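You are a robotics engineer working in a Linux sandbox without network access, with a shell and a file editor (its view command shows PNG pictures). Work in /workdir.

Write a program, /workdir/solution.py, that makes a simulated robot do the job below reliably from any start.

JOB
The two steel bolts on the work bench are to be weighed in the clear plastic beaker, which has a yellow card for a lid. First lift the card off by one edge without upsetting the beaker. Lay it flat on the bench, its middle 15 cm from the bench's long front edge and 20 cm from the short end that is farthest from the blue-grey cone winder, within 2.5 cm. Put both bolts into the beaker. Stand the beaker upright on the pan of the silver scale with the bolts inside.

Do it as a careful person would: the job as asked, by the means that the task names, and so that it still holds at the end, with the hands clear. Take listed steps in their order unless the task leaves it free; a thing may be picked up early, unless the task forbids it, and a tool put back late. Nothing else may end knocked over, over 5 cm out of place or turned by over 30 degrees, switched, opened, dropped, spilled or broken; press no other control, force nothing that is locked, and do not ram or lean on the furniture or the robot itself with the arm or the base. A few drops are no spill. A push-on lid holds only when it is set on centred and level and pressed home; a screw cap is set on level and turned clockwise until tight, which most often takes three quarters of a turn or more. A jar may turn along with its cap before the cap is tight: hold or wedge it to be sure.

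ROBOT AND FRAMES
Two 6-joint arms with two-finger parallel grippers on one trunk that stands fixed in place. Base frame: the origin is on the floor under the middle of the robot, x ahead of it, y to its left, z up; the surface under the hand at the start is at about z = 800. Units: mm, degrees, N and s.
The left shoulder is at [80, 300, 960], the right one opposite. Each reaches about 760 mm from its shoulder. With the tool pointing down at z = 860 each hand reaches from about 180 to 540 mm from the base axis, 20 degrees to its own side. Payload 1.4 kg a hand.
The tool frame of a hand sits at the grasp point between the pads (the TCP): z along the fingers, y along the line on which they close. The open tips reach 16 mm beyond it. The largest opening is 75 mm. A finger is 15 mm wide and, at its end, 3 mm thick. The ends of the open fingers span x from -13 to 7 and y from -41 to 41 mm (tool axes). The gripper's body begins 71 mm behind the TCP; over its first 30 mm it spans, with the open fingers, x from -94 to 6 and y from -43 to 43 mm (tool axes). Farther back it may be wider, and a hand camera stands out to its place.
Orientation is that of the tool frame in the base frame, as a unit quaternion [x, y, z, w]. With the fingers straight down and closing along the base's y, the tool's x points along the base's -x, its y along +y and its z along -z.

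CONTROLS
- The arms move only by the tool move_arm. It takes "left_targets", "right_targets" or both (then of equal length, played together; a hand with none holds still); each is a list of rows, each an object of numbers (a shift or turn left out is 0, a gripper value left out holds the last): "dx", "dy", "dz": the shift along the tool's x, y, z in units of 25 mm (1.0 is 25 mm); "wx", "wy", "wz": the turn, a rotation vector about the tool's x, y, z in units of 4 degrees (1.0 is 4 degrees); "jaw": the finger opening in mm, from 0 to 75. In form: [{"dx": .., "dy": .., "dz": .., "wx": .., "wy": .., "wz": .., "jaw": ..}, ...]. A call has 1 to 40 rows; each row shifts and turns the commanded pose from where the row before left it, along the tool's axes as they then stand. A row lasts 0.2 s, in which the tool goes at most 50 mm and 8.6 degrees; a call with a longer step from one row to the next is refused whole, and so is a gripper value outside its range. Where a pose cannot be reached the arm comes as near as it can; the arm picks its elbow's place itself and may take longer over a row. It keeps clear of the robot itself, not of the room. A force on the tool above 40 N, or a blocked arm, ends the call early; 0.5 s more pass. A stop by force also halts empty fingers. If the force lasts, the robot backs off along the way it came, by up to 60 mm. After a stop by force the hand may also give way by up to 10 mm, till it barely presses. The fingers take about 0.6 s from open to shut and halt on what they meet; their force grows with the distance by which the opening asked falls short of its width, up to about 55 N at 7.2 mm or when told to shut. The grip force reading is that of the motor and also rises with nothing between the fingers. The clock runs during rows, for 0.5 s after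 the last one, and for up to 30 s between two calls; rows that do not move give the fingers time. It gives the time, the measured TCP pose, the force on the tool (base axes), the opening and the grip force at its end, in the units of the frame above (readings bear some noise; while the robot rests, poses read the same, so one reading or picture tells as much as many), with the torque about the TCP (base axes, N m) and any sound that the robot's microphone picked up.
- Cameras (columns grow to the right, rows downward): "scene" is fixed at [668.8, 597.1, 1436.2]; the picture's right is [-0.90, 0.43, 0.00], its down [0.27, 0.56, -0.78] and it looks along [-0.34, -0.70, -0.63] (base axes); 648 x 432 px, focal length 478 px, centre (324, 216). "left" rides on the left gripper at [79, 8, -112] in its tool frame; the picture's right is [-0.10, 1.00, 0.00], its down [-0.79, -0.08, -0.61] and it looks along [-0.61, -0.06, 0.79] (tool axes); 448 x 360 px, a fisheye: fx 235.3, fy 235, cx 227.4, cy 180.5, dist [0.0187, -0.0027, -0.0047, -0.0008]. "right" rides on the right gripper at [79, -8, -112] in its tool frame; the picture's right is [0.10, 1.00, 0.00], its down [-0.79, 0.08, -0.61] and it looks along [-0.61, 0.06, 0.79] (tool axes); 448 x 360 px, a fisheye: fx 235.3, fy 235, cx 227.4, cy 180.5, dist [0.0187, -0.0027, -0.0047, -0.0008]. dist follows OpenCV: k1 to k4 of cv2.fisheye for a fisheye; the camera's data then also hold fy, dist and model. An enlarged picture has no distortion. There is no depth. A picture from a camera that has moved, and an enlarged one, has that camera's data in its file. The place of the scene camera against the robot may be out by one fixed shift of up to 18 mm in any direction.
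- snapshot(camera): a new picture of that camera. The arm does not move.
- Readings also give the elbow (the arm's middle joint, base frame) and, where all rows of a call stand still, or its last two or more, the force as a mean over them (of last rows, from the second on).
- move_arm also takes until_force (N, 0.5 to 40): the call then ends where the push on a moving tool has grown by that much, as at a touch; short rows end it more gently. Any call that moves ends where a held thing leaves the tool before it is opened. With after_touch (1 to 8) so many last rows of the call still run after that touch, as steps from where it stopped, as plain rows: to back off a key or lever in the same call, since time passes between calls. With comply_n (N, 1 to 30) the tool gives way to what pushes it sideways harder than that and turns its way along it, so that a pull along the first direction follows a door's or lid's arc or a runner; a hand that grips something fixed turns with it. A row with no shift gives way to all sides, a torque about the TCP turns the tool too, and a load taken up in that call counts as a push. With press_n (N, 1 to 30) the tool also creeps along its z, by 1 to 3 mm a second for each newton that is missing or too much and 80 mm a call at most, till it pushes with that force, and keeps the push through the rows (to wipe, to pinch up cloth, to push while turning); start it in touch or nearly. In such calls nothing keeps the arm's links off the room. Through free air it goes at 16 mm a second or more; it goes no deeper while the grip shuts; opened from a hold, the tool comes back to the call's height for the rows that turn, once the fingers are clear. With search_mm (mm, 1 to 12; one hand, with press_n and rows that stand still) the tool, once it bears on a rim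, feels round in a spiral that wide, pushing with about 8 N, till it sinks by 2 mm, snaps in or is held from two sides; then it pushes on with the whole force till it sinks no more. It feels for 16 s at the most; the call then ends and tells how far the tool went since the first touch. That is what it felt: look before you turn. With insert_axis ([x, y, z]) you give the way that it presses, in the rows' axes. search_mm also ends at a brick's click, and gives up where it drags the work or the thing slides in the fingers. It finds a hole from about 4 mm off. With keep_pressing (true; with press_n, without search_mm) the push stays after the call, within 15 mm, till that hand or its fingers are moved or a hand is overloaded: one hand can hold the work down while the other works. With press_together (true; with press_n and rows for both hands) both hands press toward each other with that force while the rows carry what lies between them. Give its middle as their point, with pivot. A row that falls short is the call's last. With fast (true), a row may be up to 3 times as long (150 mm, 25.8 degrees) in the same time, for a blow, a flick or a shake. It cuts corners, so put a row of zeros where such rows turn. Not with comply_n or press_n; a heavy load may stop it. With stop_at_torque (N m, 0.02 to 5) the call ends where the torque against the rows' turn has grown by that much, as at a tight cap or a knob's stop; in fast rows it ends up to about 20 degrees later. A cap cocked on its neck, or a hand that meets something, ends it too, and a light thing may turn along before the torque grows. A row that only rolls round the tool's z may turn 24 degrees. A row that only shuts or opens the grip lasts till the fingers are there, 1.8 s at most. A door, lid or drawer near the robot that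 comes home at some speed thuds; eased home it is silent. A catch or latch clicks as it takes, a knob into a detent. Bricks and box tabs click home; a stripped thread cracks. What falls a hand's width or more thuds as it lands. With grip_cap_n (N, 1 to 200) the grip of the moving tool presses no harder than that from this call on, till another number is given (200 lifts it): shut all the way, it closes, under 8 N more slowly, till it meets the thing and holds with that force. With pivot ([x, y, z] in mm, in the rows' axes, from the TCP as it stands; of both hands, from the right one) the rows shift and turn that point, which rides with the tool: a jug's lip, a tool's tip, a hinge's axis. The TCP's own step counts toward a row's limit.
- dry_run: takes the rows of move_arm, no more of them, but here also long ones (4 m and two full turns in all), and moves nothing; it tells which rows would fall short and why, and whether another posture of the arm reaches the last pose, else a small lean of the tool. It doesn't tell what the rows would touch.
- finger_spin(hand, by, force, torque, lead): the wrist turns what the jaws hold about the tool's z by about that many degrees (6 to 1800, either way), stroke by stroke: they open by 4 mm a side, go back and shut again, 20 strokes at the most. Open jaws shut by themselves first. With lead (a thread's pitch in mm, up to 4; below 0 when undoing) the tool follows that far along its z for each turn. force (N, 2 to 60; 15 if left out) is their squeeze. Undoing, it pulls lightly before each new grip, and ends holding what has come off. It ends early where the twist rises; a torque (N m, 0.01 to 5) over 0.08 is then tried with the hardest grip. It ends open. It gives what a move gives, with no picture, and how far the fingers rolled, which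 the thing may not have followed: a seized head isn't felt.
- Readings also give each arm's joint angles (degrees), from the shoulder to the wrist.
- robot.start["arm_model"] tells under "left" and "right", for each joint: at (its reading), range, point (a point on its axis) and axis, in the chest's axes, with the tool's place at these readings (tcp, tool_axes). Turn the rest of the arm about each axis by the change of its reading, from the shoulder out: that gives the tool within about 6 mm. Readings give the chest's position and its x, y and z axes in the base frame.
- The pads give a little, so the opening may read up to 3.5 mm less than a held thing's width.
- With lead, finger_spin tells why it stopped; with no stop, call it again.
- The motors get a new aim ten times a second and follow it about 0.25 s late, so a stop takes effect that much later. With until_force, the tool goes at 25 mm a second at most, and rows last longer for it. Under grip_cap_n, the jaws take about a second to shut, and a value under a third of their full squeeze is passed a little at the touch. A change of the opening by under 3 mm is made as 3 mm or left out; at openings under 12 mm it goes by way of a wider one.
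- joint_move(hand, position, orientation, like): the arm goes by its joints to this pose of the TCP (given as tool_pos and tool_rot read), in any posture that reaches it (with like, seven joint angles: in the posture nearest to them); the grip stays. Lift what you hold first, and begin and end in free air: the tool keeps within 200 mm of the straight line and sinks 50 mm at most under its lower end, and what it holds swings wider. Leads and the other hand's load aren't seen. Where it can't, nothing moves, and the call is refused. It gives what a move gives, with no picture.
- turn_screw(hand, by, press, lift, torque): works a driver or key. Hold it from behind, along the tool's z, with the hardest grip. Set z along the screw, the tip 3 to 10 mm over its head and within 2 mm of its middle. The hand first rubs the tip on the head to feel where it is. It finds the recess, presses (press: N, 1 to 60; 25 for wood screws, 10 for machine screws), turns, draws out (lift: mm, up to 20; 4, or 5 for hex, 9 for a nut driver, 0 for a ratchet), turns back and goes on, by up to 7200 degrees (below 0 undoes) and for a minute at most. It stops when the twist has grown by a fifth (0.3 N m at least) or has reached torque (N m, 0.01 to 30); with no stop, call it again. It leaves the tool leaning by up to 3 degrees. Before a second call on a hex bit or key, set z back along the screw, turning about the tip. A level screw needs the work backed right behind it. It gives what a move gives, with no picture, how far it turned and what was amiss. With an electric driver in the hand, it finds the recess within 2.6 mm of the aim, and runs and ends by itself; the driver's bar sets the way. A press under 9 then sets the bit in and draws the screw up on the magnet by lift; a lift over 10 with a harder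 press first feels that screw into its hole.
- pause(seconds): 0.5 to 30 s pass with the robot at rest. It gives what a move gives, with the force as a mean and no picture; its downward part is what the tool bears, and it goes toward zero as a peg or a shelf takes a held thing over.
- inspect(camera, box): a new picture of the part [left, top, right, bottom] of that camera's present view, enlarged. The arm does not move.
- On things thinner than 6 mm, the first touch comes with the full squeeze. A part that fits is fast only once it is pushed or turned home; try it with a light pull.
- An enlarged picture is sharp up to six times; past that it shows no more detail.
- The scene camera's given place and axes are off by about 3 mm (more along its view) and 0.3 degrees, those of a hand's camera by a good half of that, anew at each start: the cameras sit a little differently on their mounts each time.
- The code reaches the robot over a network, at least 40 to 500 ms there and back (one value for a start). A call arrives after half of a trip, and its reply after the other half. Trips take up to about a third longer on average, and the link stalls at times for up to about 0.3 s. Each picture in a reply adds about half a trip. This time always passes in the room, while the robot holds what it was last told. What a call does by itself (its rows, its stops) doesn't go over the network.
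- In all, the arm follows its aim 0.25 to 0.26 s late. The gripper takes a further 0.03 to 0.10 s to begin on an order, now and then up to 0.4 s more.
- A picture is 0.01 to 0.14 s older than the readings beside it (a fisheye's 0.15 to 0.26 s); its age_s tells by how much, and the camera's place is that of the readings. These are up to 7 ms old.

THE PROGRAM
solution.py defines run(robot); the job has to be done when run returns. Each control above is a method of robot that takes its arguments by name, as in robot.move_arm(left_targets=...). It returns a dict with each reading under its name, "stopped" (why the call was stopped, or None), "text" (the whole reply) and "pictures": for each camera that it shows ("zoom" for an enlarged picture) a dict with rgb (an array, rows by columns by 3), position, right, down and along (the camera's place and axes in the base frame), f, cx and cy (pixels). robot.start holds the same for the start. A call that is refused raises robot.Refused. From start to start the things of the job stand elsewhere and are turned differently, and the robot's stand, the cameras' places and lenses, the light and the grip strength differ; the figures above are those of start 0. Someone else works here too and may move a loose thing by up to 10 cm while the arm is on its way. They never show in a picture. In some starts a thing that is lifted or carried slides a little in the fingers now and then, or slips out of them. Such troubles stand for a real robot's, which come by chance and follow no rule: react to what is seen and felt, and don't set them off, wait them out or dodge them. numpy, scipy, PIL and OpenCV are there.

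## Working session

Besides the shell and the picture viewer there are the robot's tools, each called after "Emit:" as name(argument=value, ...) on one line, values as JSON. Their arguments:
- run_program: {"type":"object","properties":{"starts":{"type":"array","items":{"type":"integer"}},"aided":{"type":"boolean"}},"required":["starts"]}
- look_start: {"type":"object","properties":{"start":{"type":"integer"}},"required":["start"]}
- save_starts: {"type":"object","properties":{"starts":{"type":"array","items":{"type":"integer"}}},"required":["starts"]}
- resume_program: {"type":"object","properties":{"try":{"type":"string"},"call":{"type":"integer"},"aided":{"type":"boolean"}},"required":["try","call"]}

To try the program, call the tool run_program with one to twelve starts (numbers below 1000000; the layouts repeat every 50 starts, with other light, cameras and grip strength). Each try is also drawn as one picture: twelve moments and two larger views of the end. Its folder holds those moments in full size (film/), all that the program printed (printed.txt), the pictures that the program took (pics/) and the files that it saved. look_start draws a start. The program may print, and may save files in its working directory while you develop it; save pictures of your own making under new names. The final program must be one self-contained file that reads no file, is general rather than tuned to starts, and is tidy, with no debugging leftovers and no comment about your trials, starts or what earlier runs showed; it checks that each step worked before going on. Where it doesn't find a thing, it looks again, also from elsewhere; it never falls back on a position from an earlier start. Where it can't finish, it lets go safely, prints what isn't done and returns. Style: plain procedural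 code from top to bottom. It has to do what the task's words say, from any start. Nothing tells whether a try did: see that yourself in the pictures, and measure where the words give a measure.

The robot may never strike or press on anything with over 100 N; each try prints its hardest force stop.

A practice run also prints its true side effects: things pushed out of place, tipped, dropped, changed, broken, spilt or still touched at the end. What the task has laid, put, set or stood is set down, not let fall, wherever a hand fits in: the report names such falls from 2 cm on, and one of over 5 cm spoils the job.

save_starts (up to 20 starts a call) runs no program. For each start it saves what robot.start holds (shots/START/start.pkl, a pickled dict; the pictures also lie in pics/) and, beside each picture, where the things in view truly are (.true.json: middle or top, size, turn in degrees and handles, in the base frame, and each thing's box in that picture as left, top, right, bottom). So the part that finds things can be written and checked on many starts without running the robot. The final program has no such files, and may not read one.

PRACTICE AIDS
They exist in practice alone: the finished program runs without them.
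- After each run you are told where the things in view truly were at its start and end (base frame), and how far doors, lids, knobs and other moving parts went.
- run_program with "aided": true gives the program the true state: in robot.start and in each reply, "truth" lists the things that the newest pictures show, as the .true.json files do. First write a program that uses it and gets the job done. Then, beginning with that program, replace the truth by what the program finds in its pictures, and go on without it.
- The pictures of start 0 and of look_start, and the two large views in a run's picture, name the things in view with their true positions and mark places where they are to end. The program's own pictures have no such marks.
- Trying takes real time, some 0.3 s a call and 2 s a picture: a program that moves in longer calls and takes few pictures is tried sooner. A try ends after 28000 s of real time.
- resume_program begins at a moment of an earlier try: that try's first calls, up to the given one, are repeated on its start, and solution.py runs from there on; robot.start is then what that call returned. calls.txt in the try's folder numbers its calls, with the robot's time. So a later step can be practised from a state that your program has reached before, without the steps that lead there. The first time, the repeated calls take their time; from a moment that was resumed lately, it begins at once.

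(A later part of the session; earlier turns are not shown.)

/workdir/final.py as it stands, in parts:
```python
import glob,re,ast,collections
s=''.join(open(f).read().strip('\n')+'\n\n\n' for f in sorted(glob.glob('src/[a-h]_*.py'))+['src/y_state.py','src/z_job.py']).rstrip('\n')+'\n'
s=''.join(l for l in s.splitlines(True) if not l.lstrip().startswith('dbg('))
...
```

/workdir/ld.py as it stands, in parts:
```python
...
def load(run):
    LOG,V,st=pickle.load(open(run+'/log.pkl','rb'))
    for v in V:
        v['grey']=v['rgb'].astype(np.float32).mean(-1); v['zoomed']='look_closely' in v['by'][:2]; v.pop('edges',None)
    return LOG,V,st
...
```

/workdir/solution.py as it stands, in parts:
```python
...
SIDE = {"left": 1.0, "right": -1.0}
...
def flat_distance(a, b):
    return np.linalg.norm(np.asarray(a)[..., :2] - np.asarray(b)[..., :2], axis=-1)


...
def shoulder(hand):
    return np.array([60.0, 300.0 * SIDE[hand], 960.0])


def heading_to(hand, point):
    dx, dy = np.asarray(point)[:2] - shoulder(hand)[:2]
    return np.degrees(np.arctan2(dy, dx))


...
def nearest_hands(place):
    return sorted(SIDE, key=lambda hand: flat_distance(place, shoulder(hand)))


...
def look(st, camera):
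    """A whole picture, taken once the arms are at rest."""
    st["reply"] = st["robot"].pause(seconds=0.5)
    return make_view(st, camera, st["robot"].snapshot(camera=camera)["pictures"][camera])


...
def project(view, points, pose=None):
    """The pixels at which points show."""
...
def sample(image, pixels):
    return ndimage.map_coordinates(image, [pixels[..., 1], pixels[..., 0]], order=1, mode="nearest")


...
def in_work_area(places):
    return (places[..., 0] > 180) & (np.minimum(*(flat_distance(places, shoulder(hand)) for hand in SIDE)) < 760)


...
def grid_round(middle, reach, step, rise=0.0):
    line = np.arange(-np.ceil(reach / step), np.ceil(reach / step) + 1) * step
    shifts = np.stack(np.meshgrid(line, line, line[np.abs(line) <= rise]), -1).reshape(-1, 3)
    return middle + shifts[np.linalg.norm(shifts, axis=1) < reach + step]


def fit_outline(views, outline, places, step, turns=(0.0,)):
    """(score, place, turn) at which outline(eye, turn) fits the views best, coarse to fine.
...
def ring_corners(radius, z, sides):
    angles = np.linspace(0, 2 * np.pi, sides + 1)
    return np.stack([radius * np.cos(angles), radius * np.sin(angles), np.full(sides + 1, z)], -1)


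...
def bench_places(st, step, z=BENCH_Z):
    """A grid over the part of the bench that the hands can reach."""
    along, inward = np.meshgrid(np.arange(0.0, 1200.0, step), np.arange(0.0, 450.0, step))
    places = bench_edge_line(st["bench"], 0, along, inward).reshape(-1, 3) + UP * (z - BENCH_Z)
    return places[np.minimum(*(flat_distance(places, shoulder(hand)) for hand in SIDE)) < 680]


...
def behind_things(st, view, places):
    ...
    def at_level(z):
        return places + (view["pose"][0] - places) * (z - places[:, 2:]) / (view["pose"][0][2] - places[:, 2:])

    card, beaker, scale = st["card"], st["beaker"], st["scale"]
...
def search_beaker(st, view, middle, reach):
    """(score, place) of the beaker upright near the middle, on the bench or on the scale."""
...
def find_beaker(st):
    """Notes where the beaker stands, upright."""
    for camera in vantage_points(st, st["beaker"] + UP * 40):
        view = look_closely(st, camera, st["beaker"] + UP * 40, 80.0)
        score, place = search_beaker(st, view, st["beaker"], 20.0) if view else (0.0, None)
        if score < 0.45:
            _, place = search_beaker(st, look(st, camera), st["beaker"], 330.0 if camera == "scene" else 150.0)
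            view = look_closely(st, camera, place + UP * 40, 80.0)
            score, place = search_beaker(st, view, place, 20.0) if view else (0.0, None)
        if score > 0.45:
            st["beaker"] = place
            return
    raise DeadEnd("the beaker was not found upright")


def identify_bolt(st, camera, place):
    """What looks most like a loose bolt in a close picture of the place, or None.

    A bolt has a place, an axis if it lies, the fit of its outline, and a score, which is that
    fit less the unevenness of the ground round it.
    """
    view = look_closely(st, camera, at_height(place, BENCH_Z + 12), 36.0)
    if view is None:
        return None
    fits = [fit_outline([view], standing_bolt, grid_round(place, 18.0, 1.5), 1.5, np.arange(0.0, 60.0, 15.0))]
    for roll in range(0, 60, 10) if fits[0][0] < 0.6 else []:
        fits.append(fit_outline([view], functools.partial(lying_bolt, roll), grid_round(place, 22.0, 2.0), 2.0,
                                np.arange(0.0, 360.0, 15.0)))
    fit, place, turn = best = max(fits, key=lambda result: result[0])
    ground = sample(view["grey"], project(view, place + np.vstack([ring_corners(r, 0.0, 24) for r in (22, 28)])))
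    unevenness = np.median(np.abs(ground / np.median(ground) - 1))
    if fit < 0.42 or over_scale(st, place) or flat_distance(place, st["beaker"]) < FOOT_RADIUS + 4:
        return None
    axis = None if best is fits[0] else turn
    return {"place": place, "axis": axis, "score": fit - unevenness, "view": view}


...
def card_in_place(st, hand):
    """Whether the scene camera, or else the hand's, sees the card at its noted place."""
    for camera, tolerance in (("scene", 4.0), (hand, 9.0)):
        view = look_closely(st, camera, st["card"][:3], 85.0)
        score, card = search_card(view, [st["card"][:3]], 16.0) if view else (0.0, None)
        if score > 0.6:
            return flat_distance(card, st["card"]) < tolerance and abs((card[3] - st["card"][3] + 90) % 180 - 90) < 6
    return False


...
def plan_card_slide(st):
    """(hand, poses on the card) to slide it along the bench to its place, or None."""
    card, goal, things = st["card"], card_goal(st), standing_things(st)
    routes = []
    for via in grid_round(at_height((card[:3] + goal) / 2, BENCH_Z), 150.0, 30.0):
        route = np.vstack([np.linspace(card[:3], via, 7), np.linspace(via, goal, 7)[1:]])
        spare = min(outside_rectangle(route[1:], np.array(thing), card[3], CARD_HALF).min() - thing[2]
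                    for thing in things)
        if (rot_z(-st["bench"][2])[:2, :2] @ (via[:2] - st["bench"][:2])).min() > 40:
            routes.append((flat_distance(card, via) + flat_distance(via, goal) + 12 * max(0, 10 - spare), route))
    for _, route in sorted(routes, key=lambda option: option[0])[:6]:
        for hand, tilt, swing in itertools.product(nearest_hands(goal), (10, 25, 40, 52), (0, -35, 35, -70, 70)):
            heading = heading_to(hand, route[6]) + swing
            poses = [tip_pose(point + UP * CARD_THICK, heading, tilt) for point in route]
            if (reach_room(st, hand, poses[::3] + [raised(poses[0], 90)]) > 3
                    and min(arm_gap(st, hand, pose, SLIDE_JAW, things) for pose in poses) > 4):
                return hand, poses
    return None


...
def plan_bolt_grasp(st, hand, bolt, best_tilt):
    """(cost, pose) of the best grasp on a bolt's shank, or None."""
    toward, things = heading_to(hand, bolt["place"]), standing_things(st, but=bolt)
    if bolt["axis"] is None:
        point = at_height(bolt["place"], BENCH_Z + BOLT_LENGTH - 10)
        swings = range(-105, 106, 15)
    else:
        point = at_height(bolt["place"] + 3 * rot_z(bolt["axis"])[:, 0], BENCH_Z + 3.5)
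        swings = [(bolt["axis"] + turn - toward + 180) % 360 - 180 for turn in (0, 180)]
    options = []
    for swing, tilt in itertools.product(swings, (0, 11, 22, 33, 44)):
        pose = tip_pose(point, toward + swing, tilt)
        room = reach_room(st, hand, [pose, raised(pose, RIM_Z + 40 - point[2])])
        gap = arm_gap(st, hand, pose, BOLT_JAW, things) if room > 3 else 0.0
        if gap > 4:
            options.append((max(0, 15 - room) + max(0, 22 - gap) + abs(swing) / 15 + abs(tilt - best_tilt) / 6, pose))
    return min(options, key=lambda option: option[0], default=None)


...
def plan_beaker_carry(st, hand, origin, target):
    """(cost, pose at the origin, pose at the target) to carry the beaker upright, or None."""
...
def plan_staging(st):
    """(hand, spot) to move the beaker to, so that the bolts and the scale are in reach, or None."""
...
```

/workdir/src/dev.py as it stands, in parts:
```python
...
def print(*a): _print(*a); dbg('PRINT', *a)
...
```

```bash
cd /workdir && sed -n 1240,1600p solution.py; cat sub.py
```

```text
        ends = []
        for beaker in (origin, target):
            poses = [beaker_pose(beaker, heading_to(hand, beaker) + swing, tilt) for swing in (0, 20, -20)]
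            costs = [max(0, 15 - room) + k if room > 3 and arm_gap(st, hand, pose, 75, things) > 5 else np.inf
                     for k, pose in enumerate(poses)
                     for room in [reach_room(st, hand, [pose, raised(pose, 50)])]]
            ends.append((min(costs), poses[int(np.argmin(costs))]))
        options.append((ends[0][0] + ends[1][0] + abs(tilt - 42) / 4, ends[0][1], ends[1][1]))
    best = min(options, key=lambda option: option[0])
    return best if best[0] < np.inf else None


def pan_middle(st):
    return at_height(st["scale"][:2] + PAN_OFFSET * rot_z(st["scale"][2])[:2, 0], SCALE_Z)


def plan_bolt(st, bolt):
    """(cost, hand, grasp) for the hand that best brings a bolt into the beaker, or None."""
    options = []
    for hand in SIDE:
        release = plan_bolt_release(st, hand, st["beaker"])
        grasp = release and plan_bolt_grasp(st, hand, bolt, release[0])
        if grasp:
            options.append((release[0] + grasp[0], hand, grasp[1]))
    return min(options, key=lambda option: option[0], default=None)


def free_spots(st):
    """Places on the bench, between the arms, where the beaker can stand clear of everything."""
    along, inward = np.meshgrid(np.arange(200.0, 700.0, 15.0), np.arange(55.0, 260.0, 15.0))
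    spots = bench_edge_line(st["bench"], 0, along, inward).reshape(-1, 3)
    spare = np.minimum(outside_rectangle(spots, st["scale"], st["scale"][2], SCALE_HALF),
                       outside_rectangle(spots, st["card"], st["card"][3], CARD_HALF)) - 45
    for x, y, radius, _ in standing_things(st, beaker=False):
        spare = np.minimum(spare, flat_distance(spots, (x, y)) - radius - 55)
    return spots[spare > 0], spare[spare > 0]


def plan_staging(st):
    """(hand, spot) to move the beaker to, so that the bolts and the scale are in reach, or None."""
    spots, spare = free_spots(st)
    far = np.maximum(*(flat_distance(spots, shoulder(hand)) for hand in SIDE))
    costs = np.maximum(far, 500) + 2 * np.maximum(0, 30 - spare) + 0.1 * flat_distance(spots, st["beaker"])
    for spot in spots[np.argsort(costs)[:60]]:
        staged = dict(st, beaker=spot)
        if all(plan_bolt(staged, bolt) for bolt in st["bolts"]):
            for hand in sorted(SIDE, key=lambda side: flat_distance(st["beaker"], shoulder(side))):
                if plan_beaker_carry(st, hand, st["beaker"], spot):
                    return hand, spot
    return None


def new_state(robot):
    start = robot.start
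    st = {"robot": robot, "reply": start, "lenses": {},
          "aim": {hand: inverse(hand, *read_pose(start, hand)) for hand in SIDE},
          "jaw": {hand: start[hand + "_width"] for hand in SIDE},
          "parked": {hand: False for hand in SIDE}, "adrift": {hand: False for hand in SIDE},
          "rolls": itertools.cycle([(-65, 0, 65), (-45, 20, 80), (-80, -20, 45)]),
          "errors": {"left": np.zeros(15), "right": np.zeros(15), "scene": np.zeros(6)},
          "bench": None, "card": None, "beaker": None, "scale": None, "bolts": [],
          "bolts_in": 0, "doubted": [], "card_touched": False, "card_corners": np.zeros((0, 3)), "way_out": None}
    for camera in ("scene", "left", "right"):
        lens = st["lenses"][camera] = make_view(st, camera, start["pictures"][camera])
        if camera != "scene":
            place, axes = lens["tool"]
            lens["mount"] = (axes.T @ (lens["pose"][0] - place), axes.T @ lens["pose"][1])
    return st


# ---------------------------------------------------------------- the actions

def go_through(st, hand, stages, step=8.0):
    """For each (pose, opening) in turn: sets the fingers, then moves straight to the pose."""
    for pose, jaw in stages:
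        if jaw != st["jaw"][hand]:
            set_jaw(st, hand, jaw)
        move_line(st, hand, pose, step, 2.0)


def is_held(st, hand, thing):
    """Whether the shut fingers stand as wide as the thing is."""
    least, most = HELD_WIDTH[thing]
    return least < st["reply"][hand + "_width"] < most


def check_hold(st, hand, thing):
    if not is_held(st, hand, thing):
        raise Interrupted("the %s is not in the fingers" % thing)


def note_way_out(st, hand, stages, load=None):
    """Notes the stages that get the hand out from here; with a load, they put that back."""
    st["way_out"] = hand, stages, load


def withdraw(st):
    """After an action broke off: puts back what the hand still holds, and backs out."""
    (hand, stages, load), st["way_out"] = st["way_out"], None
    if load:
        with contextlib.suppress(Interrupted):
            set_jaw(st, hand, 0, GRIP_FORCE[load])
            check_hold(st, hand, load)
            travel(st, hand, stages[0][0], RIM_Z + 30, step=15.0)
        st["card_corners"] = np.zeros((0, 3))
    for pose, jaw in stages:
        if load and st["jaw"][hand] == 0 and not is_held(st, hand, load):
            break
        with contextlib.suppress(Interrupted):
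            go_through(st, hand, [(pose, jaw)])


def carry_card(st, hand, picking, jaw, laying):
    """Pinches the card by an edge, lifts it off the beaker and lays it down."""
    before, on, lifted = picking
    back_out = [(before, jaw), (raised(before, 70), jaw)]
    put_back = [(raised(lifted, 45), 0), (on, 0)] + back_out
    park(st, but=hand)
    travel(st, hand, raised(before, 70), RIM_Z + 15, jaw)
    if not card_in_place(st, hand):
        raise Interrupted("the card is no longer where it was")
    note_way_out(st, hand, back_out)
    st["card_touched"] = True
    move_line(st, hand, before, within=2.0)
    move_line(st, hand, on, 8.0, 1.5)
    set_jaw(st, hand, 0, GRIP_FORCE["card"])
    check_hold(st, hand, "card")
    move_line(st, hand, lifted, 6.0)
    check_hold(st, hand, "card")
    note_way_out(st, hand, put_back, "card")
    corners = st["card"][:3] + card_outline(None, st["card"][3])[:, 0]
    st["card_corners"] = (corners - on[0]) @ on[1]
    st["card"] = np.r_[card_goal(st), st["card"][3]]
    move_line(st, hand, raised(lifted, 45), 12.0)
    check_hold(st, hand, "card")
    travel(st, hand, raised(laying[0][0], 80), step=20.0)
    check_hold(st, hand, "card")
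    move_line(st, hand, laying[0][0], within=2.0)
    check_hold(st, hand, "card")
    st["card_corners"] = np.zeros((0, 3))
    note_way_out(st, hand, laying[-1:])
    go_through(st, hand, laying[1:])
    st["way_out"] = None


def slide_card(st, hand, poses):
    """Sets both fingertips on the card where it lies, and slides it along the bench."""
    park(st, but=hand)
    travel(st, hand, raised(poses[0], 90), jaw=SLIDE_JAW)
    if not card_in_place(st, hand):
        raise Interrupted("the card is no longer where it was")
    move_line(st, hand, raised(poses[0], 8), within=2.0)
    move_line(st, hand, raised(poses[0], -SLIDE_PRESS), 3.0)
    follow(st, hand, [raised(pose, -SLIDE_PRESS) for a, b in zip(poses, poses[1:])
                      for pose in straight_poses(a, b, 6.0)])
    aim = raised(poses[-1], -SLIDE_PRESS)
    for _ in range(6):
        short = at_height(poses[-1][0] - tool_pose(st, hand)[0], 0.0)
        if np.linalg.norm(short) < 5:
            break
        aim = shifted(aim, short * min(0.6, 8 / np.linalg.norm(short)))
        follow(st, hand, [aim])
    move_line(st, hand, raised(tool_pose(st, hand), 30), 6.0)


def pick_bolt(st, hand, bolt, grasp):
    """Takes a bolt by its shank and lifts it higher than the beaker."""
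    park(st, but=hand)
    travel(st, hand, raised(grasp, 85), RIM_Z + 15, BOLT_JAW)
    move_line(st, hand, raised(grasp, 35), within=2.0)
    shift = sight_bolt(st, hand, bolt)
    if shift is None:
        raise Interrupted("the bolt is no longer where it was")
    grasp = shifted(grasp, shift)
    back_out = [(raised(grasp, 85), BOLT_JAW)]
    note_way_out(st, hand, back_out)
    move_line(st, hand, grasp, 8.0, 1.2)
    set_jaw(st, hand, 0, GRIP_FORCE["bolt"])
    check_hold(st, hand, "bolt")
    note_way_out(st, hand, [(raised(grasp, 105), 0), (grasp, 0)] + back_out, "bolt")
    move_line(st, hand, raised(grasp, 105))
    check_hold(st, hand, "bolt")


def aim_into_beaker(st, hand):
    """Brings the held bolt over the beaker's mouth; returns the pose to let it go in."""
    for _ in range(3):
        release = plan_bolt_release(st, hand, st["beaker"])
        if release is None:
            break
        over = raised(release[1], 82)
        park(st, but=hand)
        travel(st, hand, over, RIM_Z + 30)
        settle(st, hand, over, 1.5)
        check_hold(st, hand, "bolt")
        shift = sight_beaker(st, hand)
        if shift is not None:
            return shifted(release[1], shift)
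        find_beaker(st)
    raise Interrupted("this hand cannot bring the bolt over the beaker")


def put_bolt_in(st, hand):
    """Lowers the held bolt into the beaker and lets it go."""
    inside = aim_into_beaker(st, hand)
    move_line(st, hand, raised(inside, 65), 8.0, 1.5)
    check_hold(st, hand, "bolt")
    move_line(st, hand, raised(inside, 15), 8.0, 1.5)
    move_line(st, hand, raised(inside, 8 * st["bolts_in"]), 5.0, 1.2)
    set_jaw(st, hand, round(st["reply"][hand + "_width"] + 7))
    note_way_out(st, hand, [(raised(inside, 82), st["jaw"][hand])])
    move_line(st, hand, raised(inside, 82), 10.0)
    st["way_out"] = None
    if sight_beaker(st, hand) is None:
        raise Interrupted("the beaker is not under the hand that let the bolt go")
    st["bolts_in"] += 1


def carry_beaker(st, hand, target):
    """Takes the beaker from the side and stands it at the target."""
    origin = st["beaker"]
    _, grip, landing = plan_beaker_carry(st, hand, origin, target)
    park(st, but=hand)
    travel(st, hand, raised(backed(grip, 45), 35), RIM_Z + 12, FULL_JAW)
    move_line(st, hand, backed(grip, 45), within=1.5)
    shift = sight_beaker(st, hand)
    if shift is None or np.linalg.norm(shift) > 10:
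        raise Interrupted("the beaker is no longer where it was")
    grip, origin = shifted(grip, shift), origin + shift
    back_out = [(backed(grip, 45), FULL_JAW)]
    note_way_out(st, hand, back_out)
    move_line(st, hand, backed(grip, 22), 8.0, 1.0)
    move_line(st, hand, grip, 6.0, 1.5)
    set_jaw(st, hand, 0, GRIP_FORCE["beaker"])
    check_hold(st, hand, "beaker")
    note_way_out(st, hand, [(raised(grip, CARRY_Z - origin[2]), 0), (grip, 0)] + back_out, "beaker")
    move_line(st, hand, raised(grip, CARRY_Z - origin[2]), 6.0, 5.0)
    check_hold(st, hand, "beaker")
    slide = beaker_slide(st, hand, origin + tool_pose(st, hand)[0] - grip[0])
    if slide > 7:
        note_way_out(st, hand, [(raised(grip, slide - 2), 0), (raised(backed(grip, 45), slide), FULL_JAW)])
        raise Interrupted("the beaker slid in the fingers")
    move_line(st, hand, raised(landing, CARRY_Z - target[2] + slide), 9.0, 6.0)
    check_hold(st, hand, "beaker")
    note_way_out(st, hand, [(backed(landing, 45), FULL_JAW)])
    st["beaker"] = target
    move_line(st, hand, raised(landing, 8), 6.0)
    move_line(st, hand, raised(landing, -1), 3.0)
    settle(st, hand, raised(landing, -1), 2.5, tries=2)
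    go_through(st, hand, [(backed(landing, 45), FULL_JAW)], 6.0)
    st["way_out"] = None


# ---------------------------------------------------------------- the steps of the job
# Each looks, and returns True if its part of the job holds; else it takes one action toward it.

def survey_step(st):
    if st["bench"] is None:
        calibrate(st)
    find_scale(st)
    return True


def card_step(st):
    find_card(st)
    on_beaker = st["card"][2] == RIM_Z
    if not on_beaker and flat_distance(st["card"], card_goal(st)) < CARD_TOLERANCE:
        return True
    if not on_beaker:
        find_beaker(st)
    elif not st["card_touched"]:
        st["beaker"] = at_height(st["card"], BENCH_Z)
    find_bolts(st)
    plan = plan_card(st) if on_beaker else plan_card_slide(st)
    if plan is None:
        raise DeadEnd("no hand can bring the card to its place")
    (carry_card if on_beaker else slide_card)(st, *plan)
    return False


def bolts_step(st):
    if st["bolts_in"] == BOLT_COUNT:
        return True
    find_beaker(st)
    find_bolts(st)
    if not st["bolts"]:
        raise DeadEnd("a bolt was not found")
    plans = [(plan_bolt(st, bolt), bolt) for bolt in st["bolts"]]
    staging = None if all(plan for plan, _ in plans) else plan_staging(st)
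    if staging:
        carry_beaker(st, *staging)
        return False
    if not any(plan for plan, _ in plans):
        plans = [(plan_bolt(dict(st, bolts=[bolt]), bolt), bolt) for bolt in st["bolts"]]
    plans = [(plan, bolt) for plan, bolt in plans if plan]
    if not plans:
        raise DeadEnd("no hand can bring a bolt to the beaker")
    (_, hand, grasp), bolt = min(plans, key=lambda option: option[0][0])
    pick_bolt(st, hand, bolt, grasp)
    put_bolt_in(st, hand)
    st["bolts"] = [other for other in st["bolts"] if other is not bolt]
    return False


def beaker_step(st):
    find_scale(st)
    find_beaker(st)
    pan = pan_middle(st)
    if st["beaker"][2] == SCALE_Z and flat_distance(st["beaker"], pan) < PAN_TOLERANCE:
        return True
    plans = [(plan[0], hand) for hand in SIDE for plan in [plan_beaker_carry(st, hand, st["beaker"], pan)] if plan]
    move = (min(plans)[1], pan) if plans else plan_staging(st)
    if move is None:
        raise DeadEnd("no hand can bring the beaker to the scale")
    carry_beaker(st, *move)
    return False


def rest_step(st):
    park(st)
    return True


def work_at(st, step, rounds):
    """Repeats a step till it holds, backing out and looking anew after any trouble."""
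    dead_ends = 0
    for _ in range(rounds):
        try:
            if st["way_out"]:
                withdraw(st)
            if step(st):
                return True
        except (Interrupted, st["robot"].Refused) as trouble:
            print("Trouble:", trouble)
            dead_ends += isinstance(trouble, DeadEnd)
            if dead_ends == 2:
                break
    return False


def run(robot):
    st = new_state(robot)
    card = ("laying the card at its place", card_step, 7)
    bolts = ("putting both bolts into the beaker", bolts_step, 12)
    beaker = ("standing the beaker on the scale", beaker_step, 7)
    done = {part: False for part, _, _ in (card, bolts, beaker)}
    if work_at(st, survey_step, 4):
        # The card and the beaker come twice: they may have been moved in the meantime.
        for part, step, rounds in (card, bolts, beaker, card, beaker):
            done[part] = work_at(st, step, rounds)
            if st["card"][2] == RIM_Z:
                break
    work_at(st, rest_step, 3)
    for part, holds in done.items():
        if not holds:
            print("Not done:", part)
def sub(p,old,new):
    p='/workdir/src/'+p; s=open(p).read(); assert s.count(old)==1,(p,s.count(old),old); open(p,'w').write(s.replace(old,new))
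```

```bash
cd /workdir && cp -r src src_bak3 && cat > w1.py <<'EOF'
import glob
def subany(old,new):
    fs=[f for f in glob.glob('src/[a-h]_*.py')+['src/y_state.py','src/z_job.py'] if old in open(f).read()]
    assert len(fs)==1,(fs,old)
    s=open(fs[0]).read(); assert s.count(old)==1
    open(fs[0],'w').write(s.replace(old,new))
subany('''    return (places[..., 0] > 180) & (np.minimum(*(flat_distance(places, shoulder(hand)) for hand in SIDE)) < 760)
''','''    return (places[..., 0] > 180) & (shoulder_distance(places) < 760)
''')
subany('''    return places[np.minimum(*(flat_distance(places, shoulder(hand)) for hand in SIDE)) < 680]
''','''    return places[shoulder_distance(places) < 680]
''')
subany('''def heading_to(hand, point):
''','''def shoulder_distance(places):
    """How far places are from the nearer shoulder."""
    return np.minimum(*(flat_distance(places, shoulder(hand)) for hand in SIDE))


def heading_to(hand, point):
''')
subany('''        return places + (view["pose"][0] - places) * (z - places[:, 2:]) / (view["pose"][0][2] - places[:, 2:])
''','''        sight = view["pose"][0] - places
        return places + sight * (z - places[:, 2:]) / sight[:, 2:]
''')
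subany('''            _, place = search_beaker(st, look(st, camera), st["beaker"], 330.0 if camera == "scene" else 150.0)
''','''            reach = 330.0 if camera == "scene" else 150.0
            _, place = search_beaker(st, look(st, camera), st["beaker"], reach)
''')
subany('''        fits.append(fit_outline([view], functools.partial(lying_bolt, roll), grid_round(place, 22.0, 2.0), 2.0,
                                np.arange(0.0, 360.0, 15.0)))
''','''        fits.append(fit_outline([view], functools.partial(lying_bolt, roll), grid_round(place, 22.0, 2.0),
                                2.0, np.arange(0.0, 360.0, 15.0)))
''')
subany('''    ground = sample(view["grey"], project(view, place + np.vstack([ring_corners(r, 0.0, 24) for r in (22, 28)])))
''','''    rings = np.vstack([ring_corners(radius, 0.0, 24) for radius in (22, 28)])
    ground = sample(view["grey"], project(view, place + rings))
''')
subany('''            return flat_distance(card, st["card"]) < tolerance and abs((card[3] - st["card"][3] + 90) % 180 - 90) < 6
''','''            turn = (card[3] - st["card"][3] + 90) % 180 - 90
            return flat_distance(card, st["card"]) < tolerance and abs(turn) < 6
''')
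subany('''            routes.append((flat_distance(card, via) + flat_distance(via, goal) + 12 * max(0, 10 - spare), route))
''','''            length = flat_distance(card, via) + flat_distance(via, goal)
            routes.append((length + 12 * max(0, 10 - spare), route))
''')
subany('''        for hand, tilt, swing in itertools.product(nearest_hands(goal), (10, 25, 40, 52), (0, -35, 35, -70, 70)):
''','''        for hand, tilt, swing in itertools.product(
                nearest_hands(goal), (10, 25, 40, 52), (0, -35, 35, -70, 70)):
''')
subany('''            options.append((max(0, 15 - room) + max(0, 22 - gap) + abs(swing) / 15 + abs(tilt - best_tilt) / 6, pose))
''','''            cost = max(0, 15 - room) + max(0, 22 - gap) + abs(swing) / 15 + abs(tilt - best_tilt) / 6
            options.append((cost, pose))
''')
subany('''          "bench": None, "card": None, "beaker": None, "scale": None, "bolts": [],
          "bolts_in": 0, "doubted": [], "card_touched": False, "card_corners": np.zeros((0, 3)), "way_out": None}
''','''          "bench": None, "card": None, "beaker": None, "scale": None, "bolts": [], "bolts_in": 0,
          "doubted": [], "card_touched": False, "card_corners": np.zeros((0, 3)), "way_out": None}
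''')
subany('''def new_state(robot):
''','''# ---------------------------------------------------------------- the state

def new_state(robot):
    """What is known at the start: the readings and the cameras, but no thing's place."""
''')
subany('''    plans = [(plan[0], hand) for hand in SIDE for plan in [plan_beaker_carry(st, hand, st["beaker"], pan)] if plan]
    move = (min(plans)[1], pan) if plans else plan_staging(st)
''','''    plans = {hand: plan_beaker_carry(st, hand, st["beaker"], pan) for hand in SIDE}
    costs = [(plan[0], hand) for hand, plan in plans.items() if plan]
    move = (min(costs)[1], pan) if costs else plan_staging(st)
''')
EOF
python3 w1.py && python3 final.py && grep -n '#' solution.py | grep -v -- '-----' ; grep -n -i -E 'start [0-9]|trial|run [0-9]|earlier|debug' solution.py; ls shots | tr '\n' ' '; ls shots/0 shots/0/pics 2>/dev/null; cat shots/0/pics/*scene.true.json | head -60
```

```text
1611 lines
16:# The things of the job.
20:# From the front edge and from the right short end: the cone winder stands toward the left one.
22:CARD_CREEP = 8.0  # by which the card slides on as it is let down
34:PAN_OFFSET = 18.0  # from the scale's middle, away from its display
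37:SURE_BOLT = 0.54  # the score from which no better candidate is looked for
39:CARRY_Z = BENCH_Z + 45.0  # of the beaker's foot
40:SLIDE_PRESS = 12.0  # how far below the card the soft arm is aimed to press on it
42:# The arms.
49:JOINT_FRICTION = np.array([0.17, 0.62, 0.38, 0.3, 0.27, 0.2])  # by which a joint trails its aim
50:WRIST_SAG = 0.0025  # degrees for each mm of lever that the hand's weight has on a wrist joint
52:TRUNK_CORNER = np.array([140.0, 850.0])  # x and z of the front top edge of the arms' beam
55:# A finger in slices: tool z, the x of its slanted edge, its thickness.
61:FINGERTIP = np.array([5.4, 1.7, 15.0])  # the corner that the hand's camera sees; y from the pad
361:    if st["adrift"][hand]:  # rows fell short before; in free air the arm is where it is aimed
1509:# Each looks, and returns True if its part of the job holds; else it takes one action toward it.
1603:        # The card and the beaker come twice: they may have been moved in the meantime.
0 1 10 11 12 13 14 15 16 17 18 19 2 20 21 22 23 24 25 26 27 28 29 3 30 31 32 33 34 35 36 37 38 39 4 5 6 7 8 9 shots/0:
pics
start.pkl

shots/0/pics:
000_left.json
000_left.png
000_left.true.json
000_right.json
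000_right.png
000_right.true.json
000_scene.json
000_scene.png
000_scene.true.json
{"time_s": 0.0, "things": [{"name": "batch record card", "centre": [489.0, -50.0, 886.0], "size": [127.0, 76.0, 2.0], "yaw": 129.0, "tilt": 0, "foot_top_z": [885.0, 888.0], "box": [221, 200, 303, 244]}, {"name": "work bench top", "top": [570.0, 350.0, 800.0], "size": [1440.0, 420.0], "yaw": -90.0}, {"name": "steel bolt", "centre": [479.0, 27.0, 813.0], "size": [17.0, 17.0, 26.0], "yaw": -116.0, "tilt": 0, "foot_top_z": [800.0, 826.0], "box": [281, 269, 291, 284]}, {"name": "measuring beaker", "centre": [489.0, -50.0, 843.0], "size": [70.0, 68.0, 85.0], "yaw": 129.0, "tilt": 0, "foot_top_z": [800.0, 885.0], "box": [245, 232, 281, 267]}, {"name": "steel bolt", "centre": [391.0, -37.0, 813.0], "size": [17.0, 17.0, 26.0], "yaw": 98.0, "tilt": 0, "foot_top_z": [800.0, 826.0], "box": [311, 234, 320, 248]}, {"name": "bench scale pan", "top": [558.0, 200.0, 818.0], "size": [146.0, 140.0], "yaw": -90.0}, {"name": "bench scale tare button", "centre": [454.0, 145.0, 819.0], "handles": [[454.0, 145.0, 821.0]], "moves": "slides", "axis": [0.0, 0.0, -1.0], "now": -0.0, "shut_open": [0.0, 2.0]}, {"name": "bench scale", "centre": [540.0, 200.0, 809.0], "size": [170.0, 220.0, 18.0], "yaw": -90.0, "tilt": 0, "foot_top_z": [800.0, 818.0], "box": [207, 304, 379, 432]}, {"name": "quilt swatch", "centre": [710.0, 210.0, 808.0], "corners": [[760.0, 160.0, 809.0], [760.0, 260.0, 809.0], [660.0, 260.0, 809.0], [660.0, 160.0, 809.0]], "top_z": 818.0, "box": [136, 374, 225, 432]}, {"name": "thickness gauge needle", "centre": [726.0, 397.0, 935.0], "moves": "turns", "axis": [1.0, 0.0, 0.0], "pivot": [728.0, 400.0, 940.0], "now": 298.8, "shut_open": [-5.0, 305.0]}, {"name": "gauge plunger", "centre": [760.0, 400.0, 983.0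], "handles": [[760.0, 400.0, 1056.0]], "moves": "slides", "axis": [0.0, 0.0, 1.0], "now": 49.8, "shut_open": [0.0, 50.0]}, {"name": "nearly empty cone", "centre": [710.0, 590.0, 884.0], "size": [94.0, 94.0, 168.0], "yaw": 50.0, "tilt": 0, "foot_top_z": [800.0, 968.0]}]}
```

```bash
cd /workdir && cat > w2.py <<'EOF'
import json,glob,collections
rel=collections.defaultdict(list)
for s in range(40):
    things={}
    for f in glob.glob(f'shots/{s}/pics/*.true.json'):
        for t in json.load(open(f))['things']: things[t['name']]=t
    b=things['work bench top']
    for n,t in things.items():
        c=t.get('centre',t.get('top'))
        rel[n].append((round(c[0]-b['top'][0]),round(c[1]-b['top'][1])))
    rel['benchyaw'].append((b['yaw'],0))
for n,v in rel.items():
    xs=[a for a,b in v]; ys=[b for a,b in v]
    print(n,len(v),min(xs),max(xs),min(ys),max(ys))
EOF
python3 w2.py
```

```text
batch record card 40 -145 120 -428 -288
work bench top 40 0 0 0 0
steel bolt 40 -217 8 -470 -198
measuring beaker 40 -145 120 -428 -288
bench scale pan 40 -12 -12 -150 -150
bench scale tare button 40 -116 -116 -205 -205
bench scale 40 -30 -30 -150 -150
quilt swatch 40 -100 140 -140 400
thickness gauge needle 37 156 156 47 47
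gauge plunger 40 190 190 50 50
nearly empty cone 37 140 270 240 240
benchyaw 40 -90.0 -90.0 0 0
sponge 5 290 290 -310 -310
print button 4 353 353 -202 -202
sewing oil bottle 2 360 360 -535 -535
thread cone 1 330 330 -420 -420
oil bottle cap 1 360 360 -535 -535
```

Emit:
run_program(starts=[8,9,10,11])

```text
start 8: the program ran to its end; ended at 271 s after 208 calls; force stops 0; side effects: none; picture: runs/024_start8/film.png
truly, at the start (base frame, mm): batch record card middle [533.0, 55.0, 886.0], turned -80.0 degrees; work bench top top [570.0, 350.0, 800.0], turned -90.0 degrees; steel bolt middle [354.0, -78.0, 813.0], turned 58.0 degrees; measuring beaker middle [533.0, 55.0, 843.0], turned -80.0 degrees; steel bolt middle [399.0, 98.0, 813.0], turned -146.0 degrees; bench scale pan top [558.0, 200.0, 818.0], turned -90.0 degrees; bench scale tare button middle [454.0, 145.0, 819.0], slid to -0.0 (shut 0.0, open 2.0); bench scale middle [540.0, 200.0, 809.0], turned -90.0 degrees; quilt swatch middle [710.0, 210.0, 808.0]; thickness gauge needle middle [726.0, 397.0, 935.0], turned to 298.8 degrees (shut -5.0, open 305.0); gauge plunger middle [760.0, 400.0, 983.0], slid to 49.8 (shut 0.0, open 50.0); nearly empty cone middle [710.0, 590.0, 884.0], turned 50.0 degrees
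truly, at the end (base frame, mm): batch record card middle [493.0, -200.0, 801.0], turned -139.0 degrees; work bench top top [570.0, 350.0, 800.0], turned -90.0 degrees; steel bolt middle [555.0, 209.0, 835.0], turned -62.0 degrees; measuring beaker middle [558.0, 204.0, 861.0], turned -64.0 degrees; steel bolt middle [573.0, 205.0, 838.0], turned -174.0 degrees; bench scale pan top [558.0, 200.0, 818.0], turned -90.0 degrees; bench scale tare button middle [454.0, 145.0, 819.0], slid to -0.0 (shut 0.0, open 2.0); bench scale middle [540.0, 200.0, 809.0], turned -90.0 degrees
truly, parts that move: bench scale tare button slides from 0 (shut) to 2 (open) mm: -0 at the start, -0 to -0 on the way, -0 at the end; thickness gauge needle turns from -5 (shut) to 305 (open) degrees: 298.8 at the start, 298.8 to 298.8 on the way, 298.8 at the end; gauge plunger slides from 0 (shut) to 50 (open) mm: 49.8 at the start, 49.8 to 49.8 on the way, 49.8 at the end; print button slides from 0 (shut) to 5 (open) mm: -0 at the start, -0 to -0 on the way, -0 at the end; printer lid turns from 0 (shut) to 105 (open) degrees: -0 at the start, -0 to -0 on the way, -0 at the end

start 9: the program ran to its end; ended at 228 s after 177 calls; force stops 0; side effects: none; picture: runs/024_start9/film.png
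truly, at the start (base frame, mm): batch record card middle [522.0, -25.0, 886.0], turned -147.0 degrees; work bench top top [570.0, 350.0, 800.0], turned -90.0 degrees; steel bolt middle [377.0, -187.0, 813.0], turned 108.0 degrees; measuring beaker middle [522.0, -25.0, 843.0], turned -147.0 degrees; steel bolt middle [405.0, 114.0, 813.0], turned -44.0 degrees; bench scale pan top [558.0, 200.0, 818.0], turned -90.0 degrees; bench scale tare button middle [454.0, 145.0, 819.0], slid to -0.0 (shut 0.0, open 2.0); bench scale middle [540.0, 200.0, 809.0], turned -90.0 degrees; quilt swatch middle [710.0, 210.0, 808.0]; thickness gauge needle middle [726.0, 397.0, 935.0], turned to 298.8 degrees (shut -5.0, open 305.0); gauge plunger middle [760.0, 400.0, 983.0], slid to 49.8 (shut 0.0, open 50.0); nearly empty cone middle [710.0, 590.0, 884.0], turned 50.0 degrees
truly, at the end (base frame, mm): batch record card middle [493.0, -201.0, 801.0], turned -152.0 degrees; work bench top top [570.0, 350.0, 800.0], turned -90.0 degrees; steel bolt middle [554.0, 189.0, 829.0], turned 156.0 degrees; measuring beaker middle [555.0, 200.0, 861.0], turned -123.0 degrees; steel bolt middle [556.0, 213.0, 835.0], turned -19.0 degrees; bench scale pan top [558.0, 200.0, 818.0], turned -90.0 degrees; bench scale tare button middle [454.0, 145.0, 819.0], slid to -0.0 (shut 0.0, open 2.0); bench scale middle [540.0, 200.0, 809.0], turned -90.0 degrees
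truly, parts that move: bench scale tare button slides from 0 (shut) to 2 (open) mm: -0 at the start, -0 to -0 on the way, -0 at the end; thickness gauge needle turns from -5 (shut) to 305 (open) degrees: 298.8 at the start, 298.8 to 298.8 on the way, 298.8 at the end; gauge plunger slides from 0 (shut) to 50 (open) mm: 49.8 at the start, 49.8 to 49.8 on the way, 49.8 at the end; print button slides from 0 (shut) to 5 (open) mm: -0 at the start, -0 to -0 on the way, -0 at the end; printer lid turns from 0 (shut) to 105 (open) degrees: -0 at the start, -0 to -0 on the way, -0 at the end

start 10: the program ran to its end; ended at 375 s after 233 calls; force stops 0; side effects: none; picture: runs/024_start10/film.png
truly, at the start (base frame, mm): batch record card middle [544.0, 16.0, 886.0], turned -140.0 degrees; work bench top top [520.0, 350.0, 800.0], turned -90.0 degrees; steel bolt middle [345.0, -52.0, 813.0], turned 127.0 degrees; measuring beaker middle [544.0, 16.0, 843.0], turned -140.0 degrees; steel bolt middle [457.0, -55.0, 813.0], turned -54.0 degrees; bench scale pan top [508.0, 200.0, 818.0], turned -90.0 degrees; bench scale middle [490.0, 200.0, 809.0], turned -90.0 degrees; bench scale tare button middle [404.0, 145.0, 819.0], slid to -0.0 (shut 0.0, open 2.0); quilt swatch middle [660.0, 210.0, 808.0]; thickness gauge needle middle [676.0, 397.0, 935.0], turned to 298.8 degrees (shut -5.0, open 305.0); gauge plunger middle [710.0, 400.0, 983.0], slid to 49.8 (shut 0.0, open 50.0); nearly empty cone middle [660.0, 590.0, 884.0], turned 50.0 degrees
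truly, at the end (base frame, mm): batch record card middle [444.0, -205.0, 801.0], turned -135.0 degrees; work bench top top [520.0, 350.0, 800.0], turned -90.0 degrees; steel bolt middle [493.0, 208.0, 835.0], turned 120.0 degrees; measuring beaker middle [508.0, 202.0, 861.0], turned -122.0 degrees; steel bolt middle [499.0, 192.0, 829.0], turned -87.0 degrees; bench scale pan top [508.0, 200.0, 818.0], turned -90.0 degrees; bench scale tare button middle [404.0, 145.0, 819.0], slid to -0.0 (shut 0.0, open 2.0); bench scale middle [490.0, 200.0, 809.0], turned -90.0 degrees; quilt swatch middle [660.0, 210.0, 808.0]; gauge plunger middle [710.0, 400.0, 983.0], slid to 49.8 (shut 0.0, open 50.0)
truly, parts that move: bench scale tare button slides from 0 (shut) to 2 (open) mm: -0 at the start, -0 to -0 on the way, -0 at the end; thickness gauge needle turns from -5 (shut) to 305 (open) degrees: 298.8 at the start, 298.8 to 298.8 on the way, 298.8 at the end; gauge plunger slides from 0 (shut) to 50 (open) mm: 49.8 at the start, 49.8 to 49.8 on the way, 49.8 at the end; print button slides from 0 (shut) to 5 (open) mm: -0 at the start, -0 to -0 on the way, -0 at the end; printer lid turns from 0 (shut) to 105 (open) degrees: -0 at the start, -0 to -0 on the way, -0 at the end

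start 11: the program ran to its end; ended at 330 s after 218 calls; force stops 0; side effects: none; picture: runs/024_start11/film.png
truly, at the start (base frame, mm): batch record card middle [609.0, 23.0, 886.0], turned 13.0 degrees; work bench top top [520.0, 350.0, 800.0], turned -90.0 degrees; steel bolt middle [359.0, -99.0, 813.0], turned -110.0 degrees; measuring beaker middle [609.0, 23.0, 843.0], turned 13.0 degrees; steel bolt middle [429.0, 45.0, 813.0], turned -31.0 degrees; bench scale pan top [508.0, 200.0, 818.0], turned -90.0 degrees; bench scale middle [490.0, 200.0, 809.0], turned -90.0 degrees; bench scale tare button middle [404.0, 145.0, 819.0], slid to -0.0 (shut 0.0, open 2.0); quilt swatch middle [660.0, 210.0, 808.0]; thickness gauge needle middle [676.0, 397.0, 935.0], turned to 298.8 degrees (shut -5.0, open 305.0); gauge plunger middle [710.0, 400.0, 983.0], slid to 49.8 (shut 0.0, open 50.0); nearly empty cone middle [660.0, 590.0, 884.0], turned 50.0 degrees
truly, at the end (base frame, mm): batch record card middle [438.0, -201.0, 801.0], turned 45.0 degrees; work bench top top [520.0, 350.0, 800.0], turned -90.0 degrees; steel bolt middle [496.0, 207.0, 829.0], turned -109.0 degrees; measuring beaker middle [508.0, 202.0, 861.0], turned 27.0 degrees; steel bolt middle [519.0, 200.0, 835.0], turned 25.0 degrees; bench scale pan top [508.0, 200.0, 818.0], turned -90.0 degrees; bench scale tare button middle [404.0, 145.0, 819.0], slid to -0.0 (shut 0.0, open 2.0); bench scale middle [490.0, 200.0, 809.0], turned -90.0 degrees; quilt swatch middle [660.0, 210.0, 808.0]; gauge plunger middle [710.0, 400.0, 983.0], slid to 49.8 (shut 0.0, open 50.0)
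truly, parts that move: bench scale tare button slides from 0 (shut) to 2 (open) mm: -0 at the start, -0 to -0 on the way, -0 at the end; thickness gauge needle turns from -5 (shut) to 305 (open) degrees: 298.8 at the start, 298.8 to 298.8 on the way, 298.8 at the end; gauge plunger slides from 0 (shut) to 50 (open) mm: 49.8 at the start, 49.8 to 49.8 on the way, 49.8 at the end; printer lid turns from 0 (shut) to 105 (open) degrees: -0 at the start, -0 to -0 on the way, -0 at the end; print button slides from 0 (shut) to 5 (open) mm: -0 at the start, -0 to -0 on the way, -0 at the end
```

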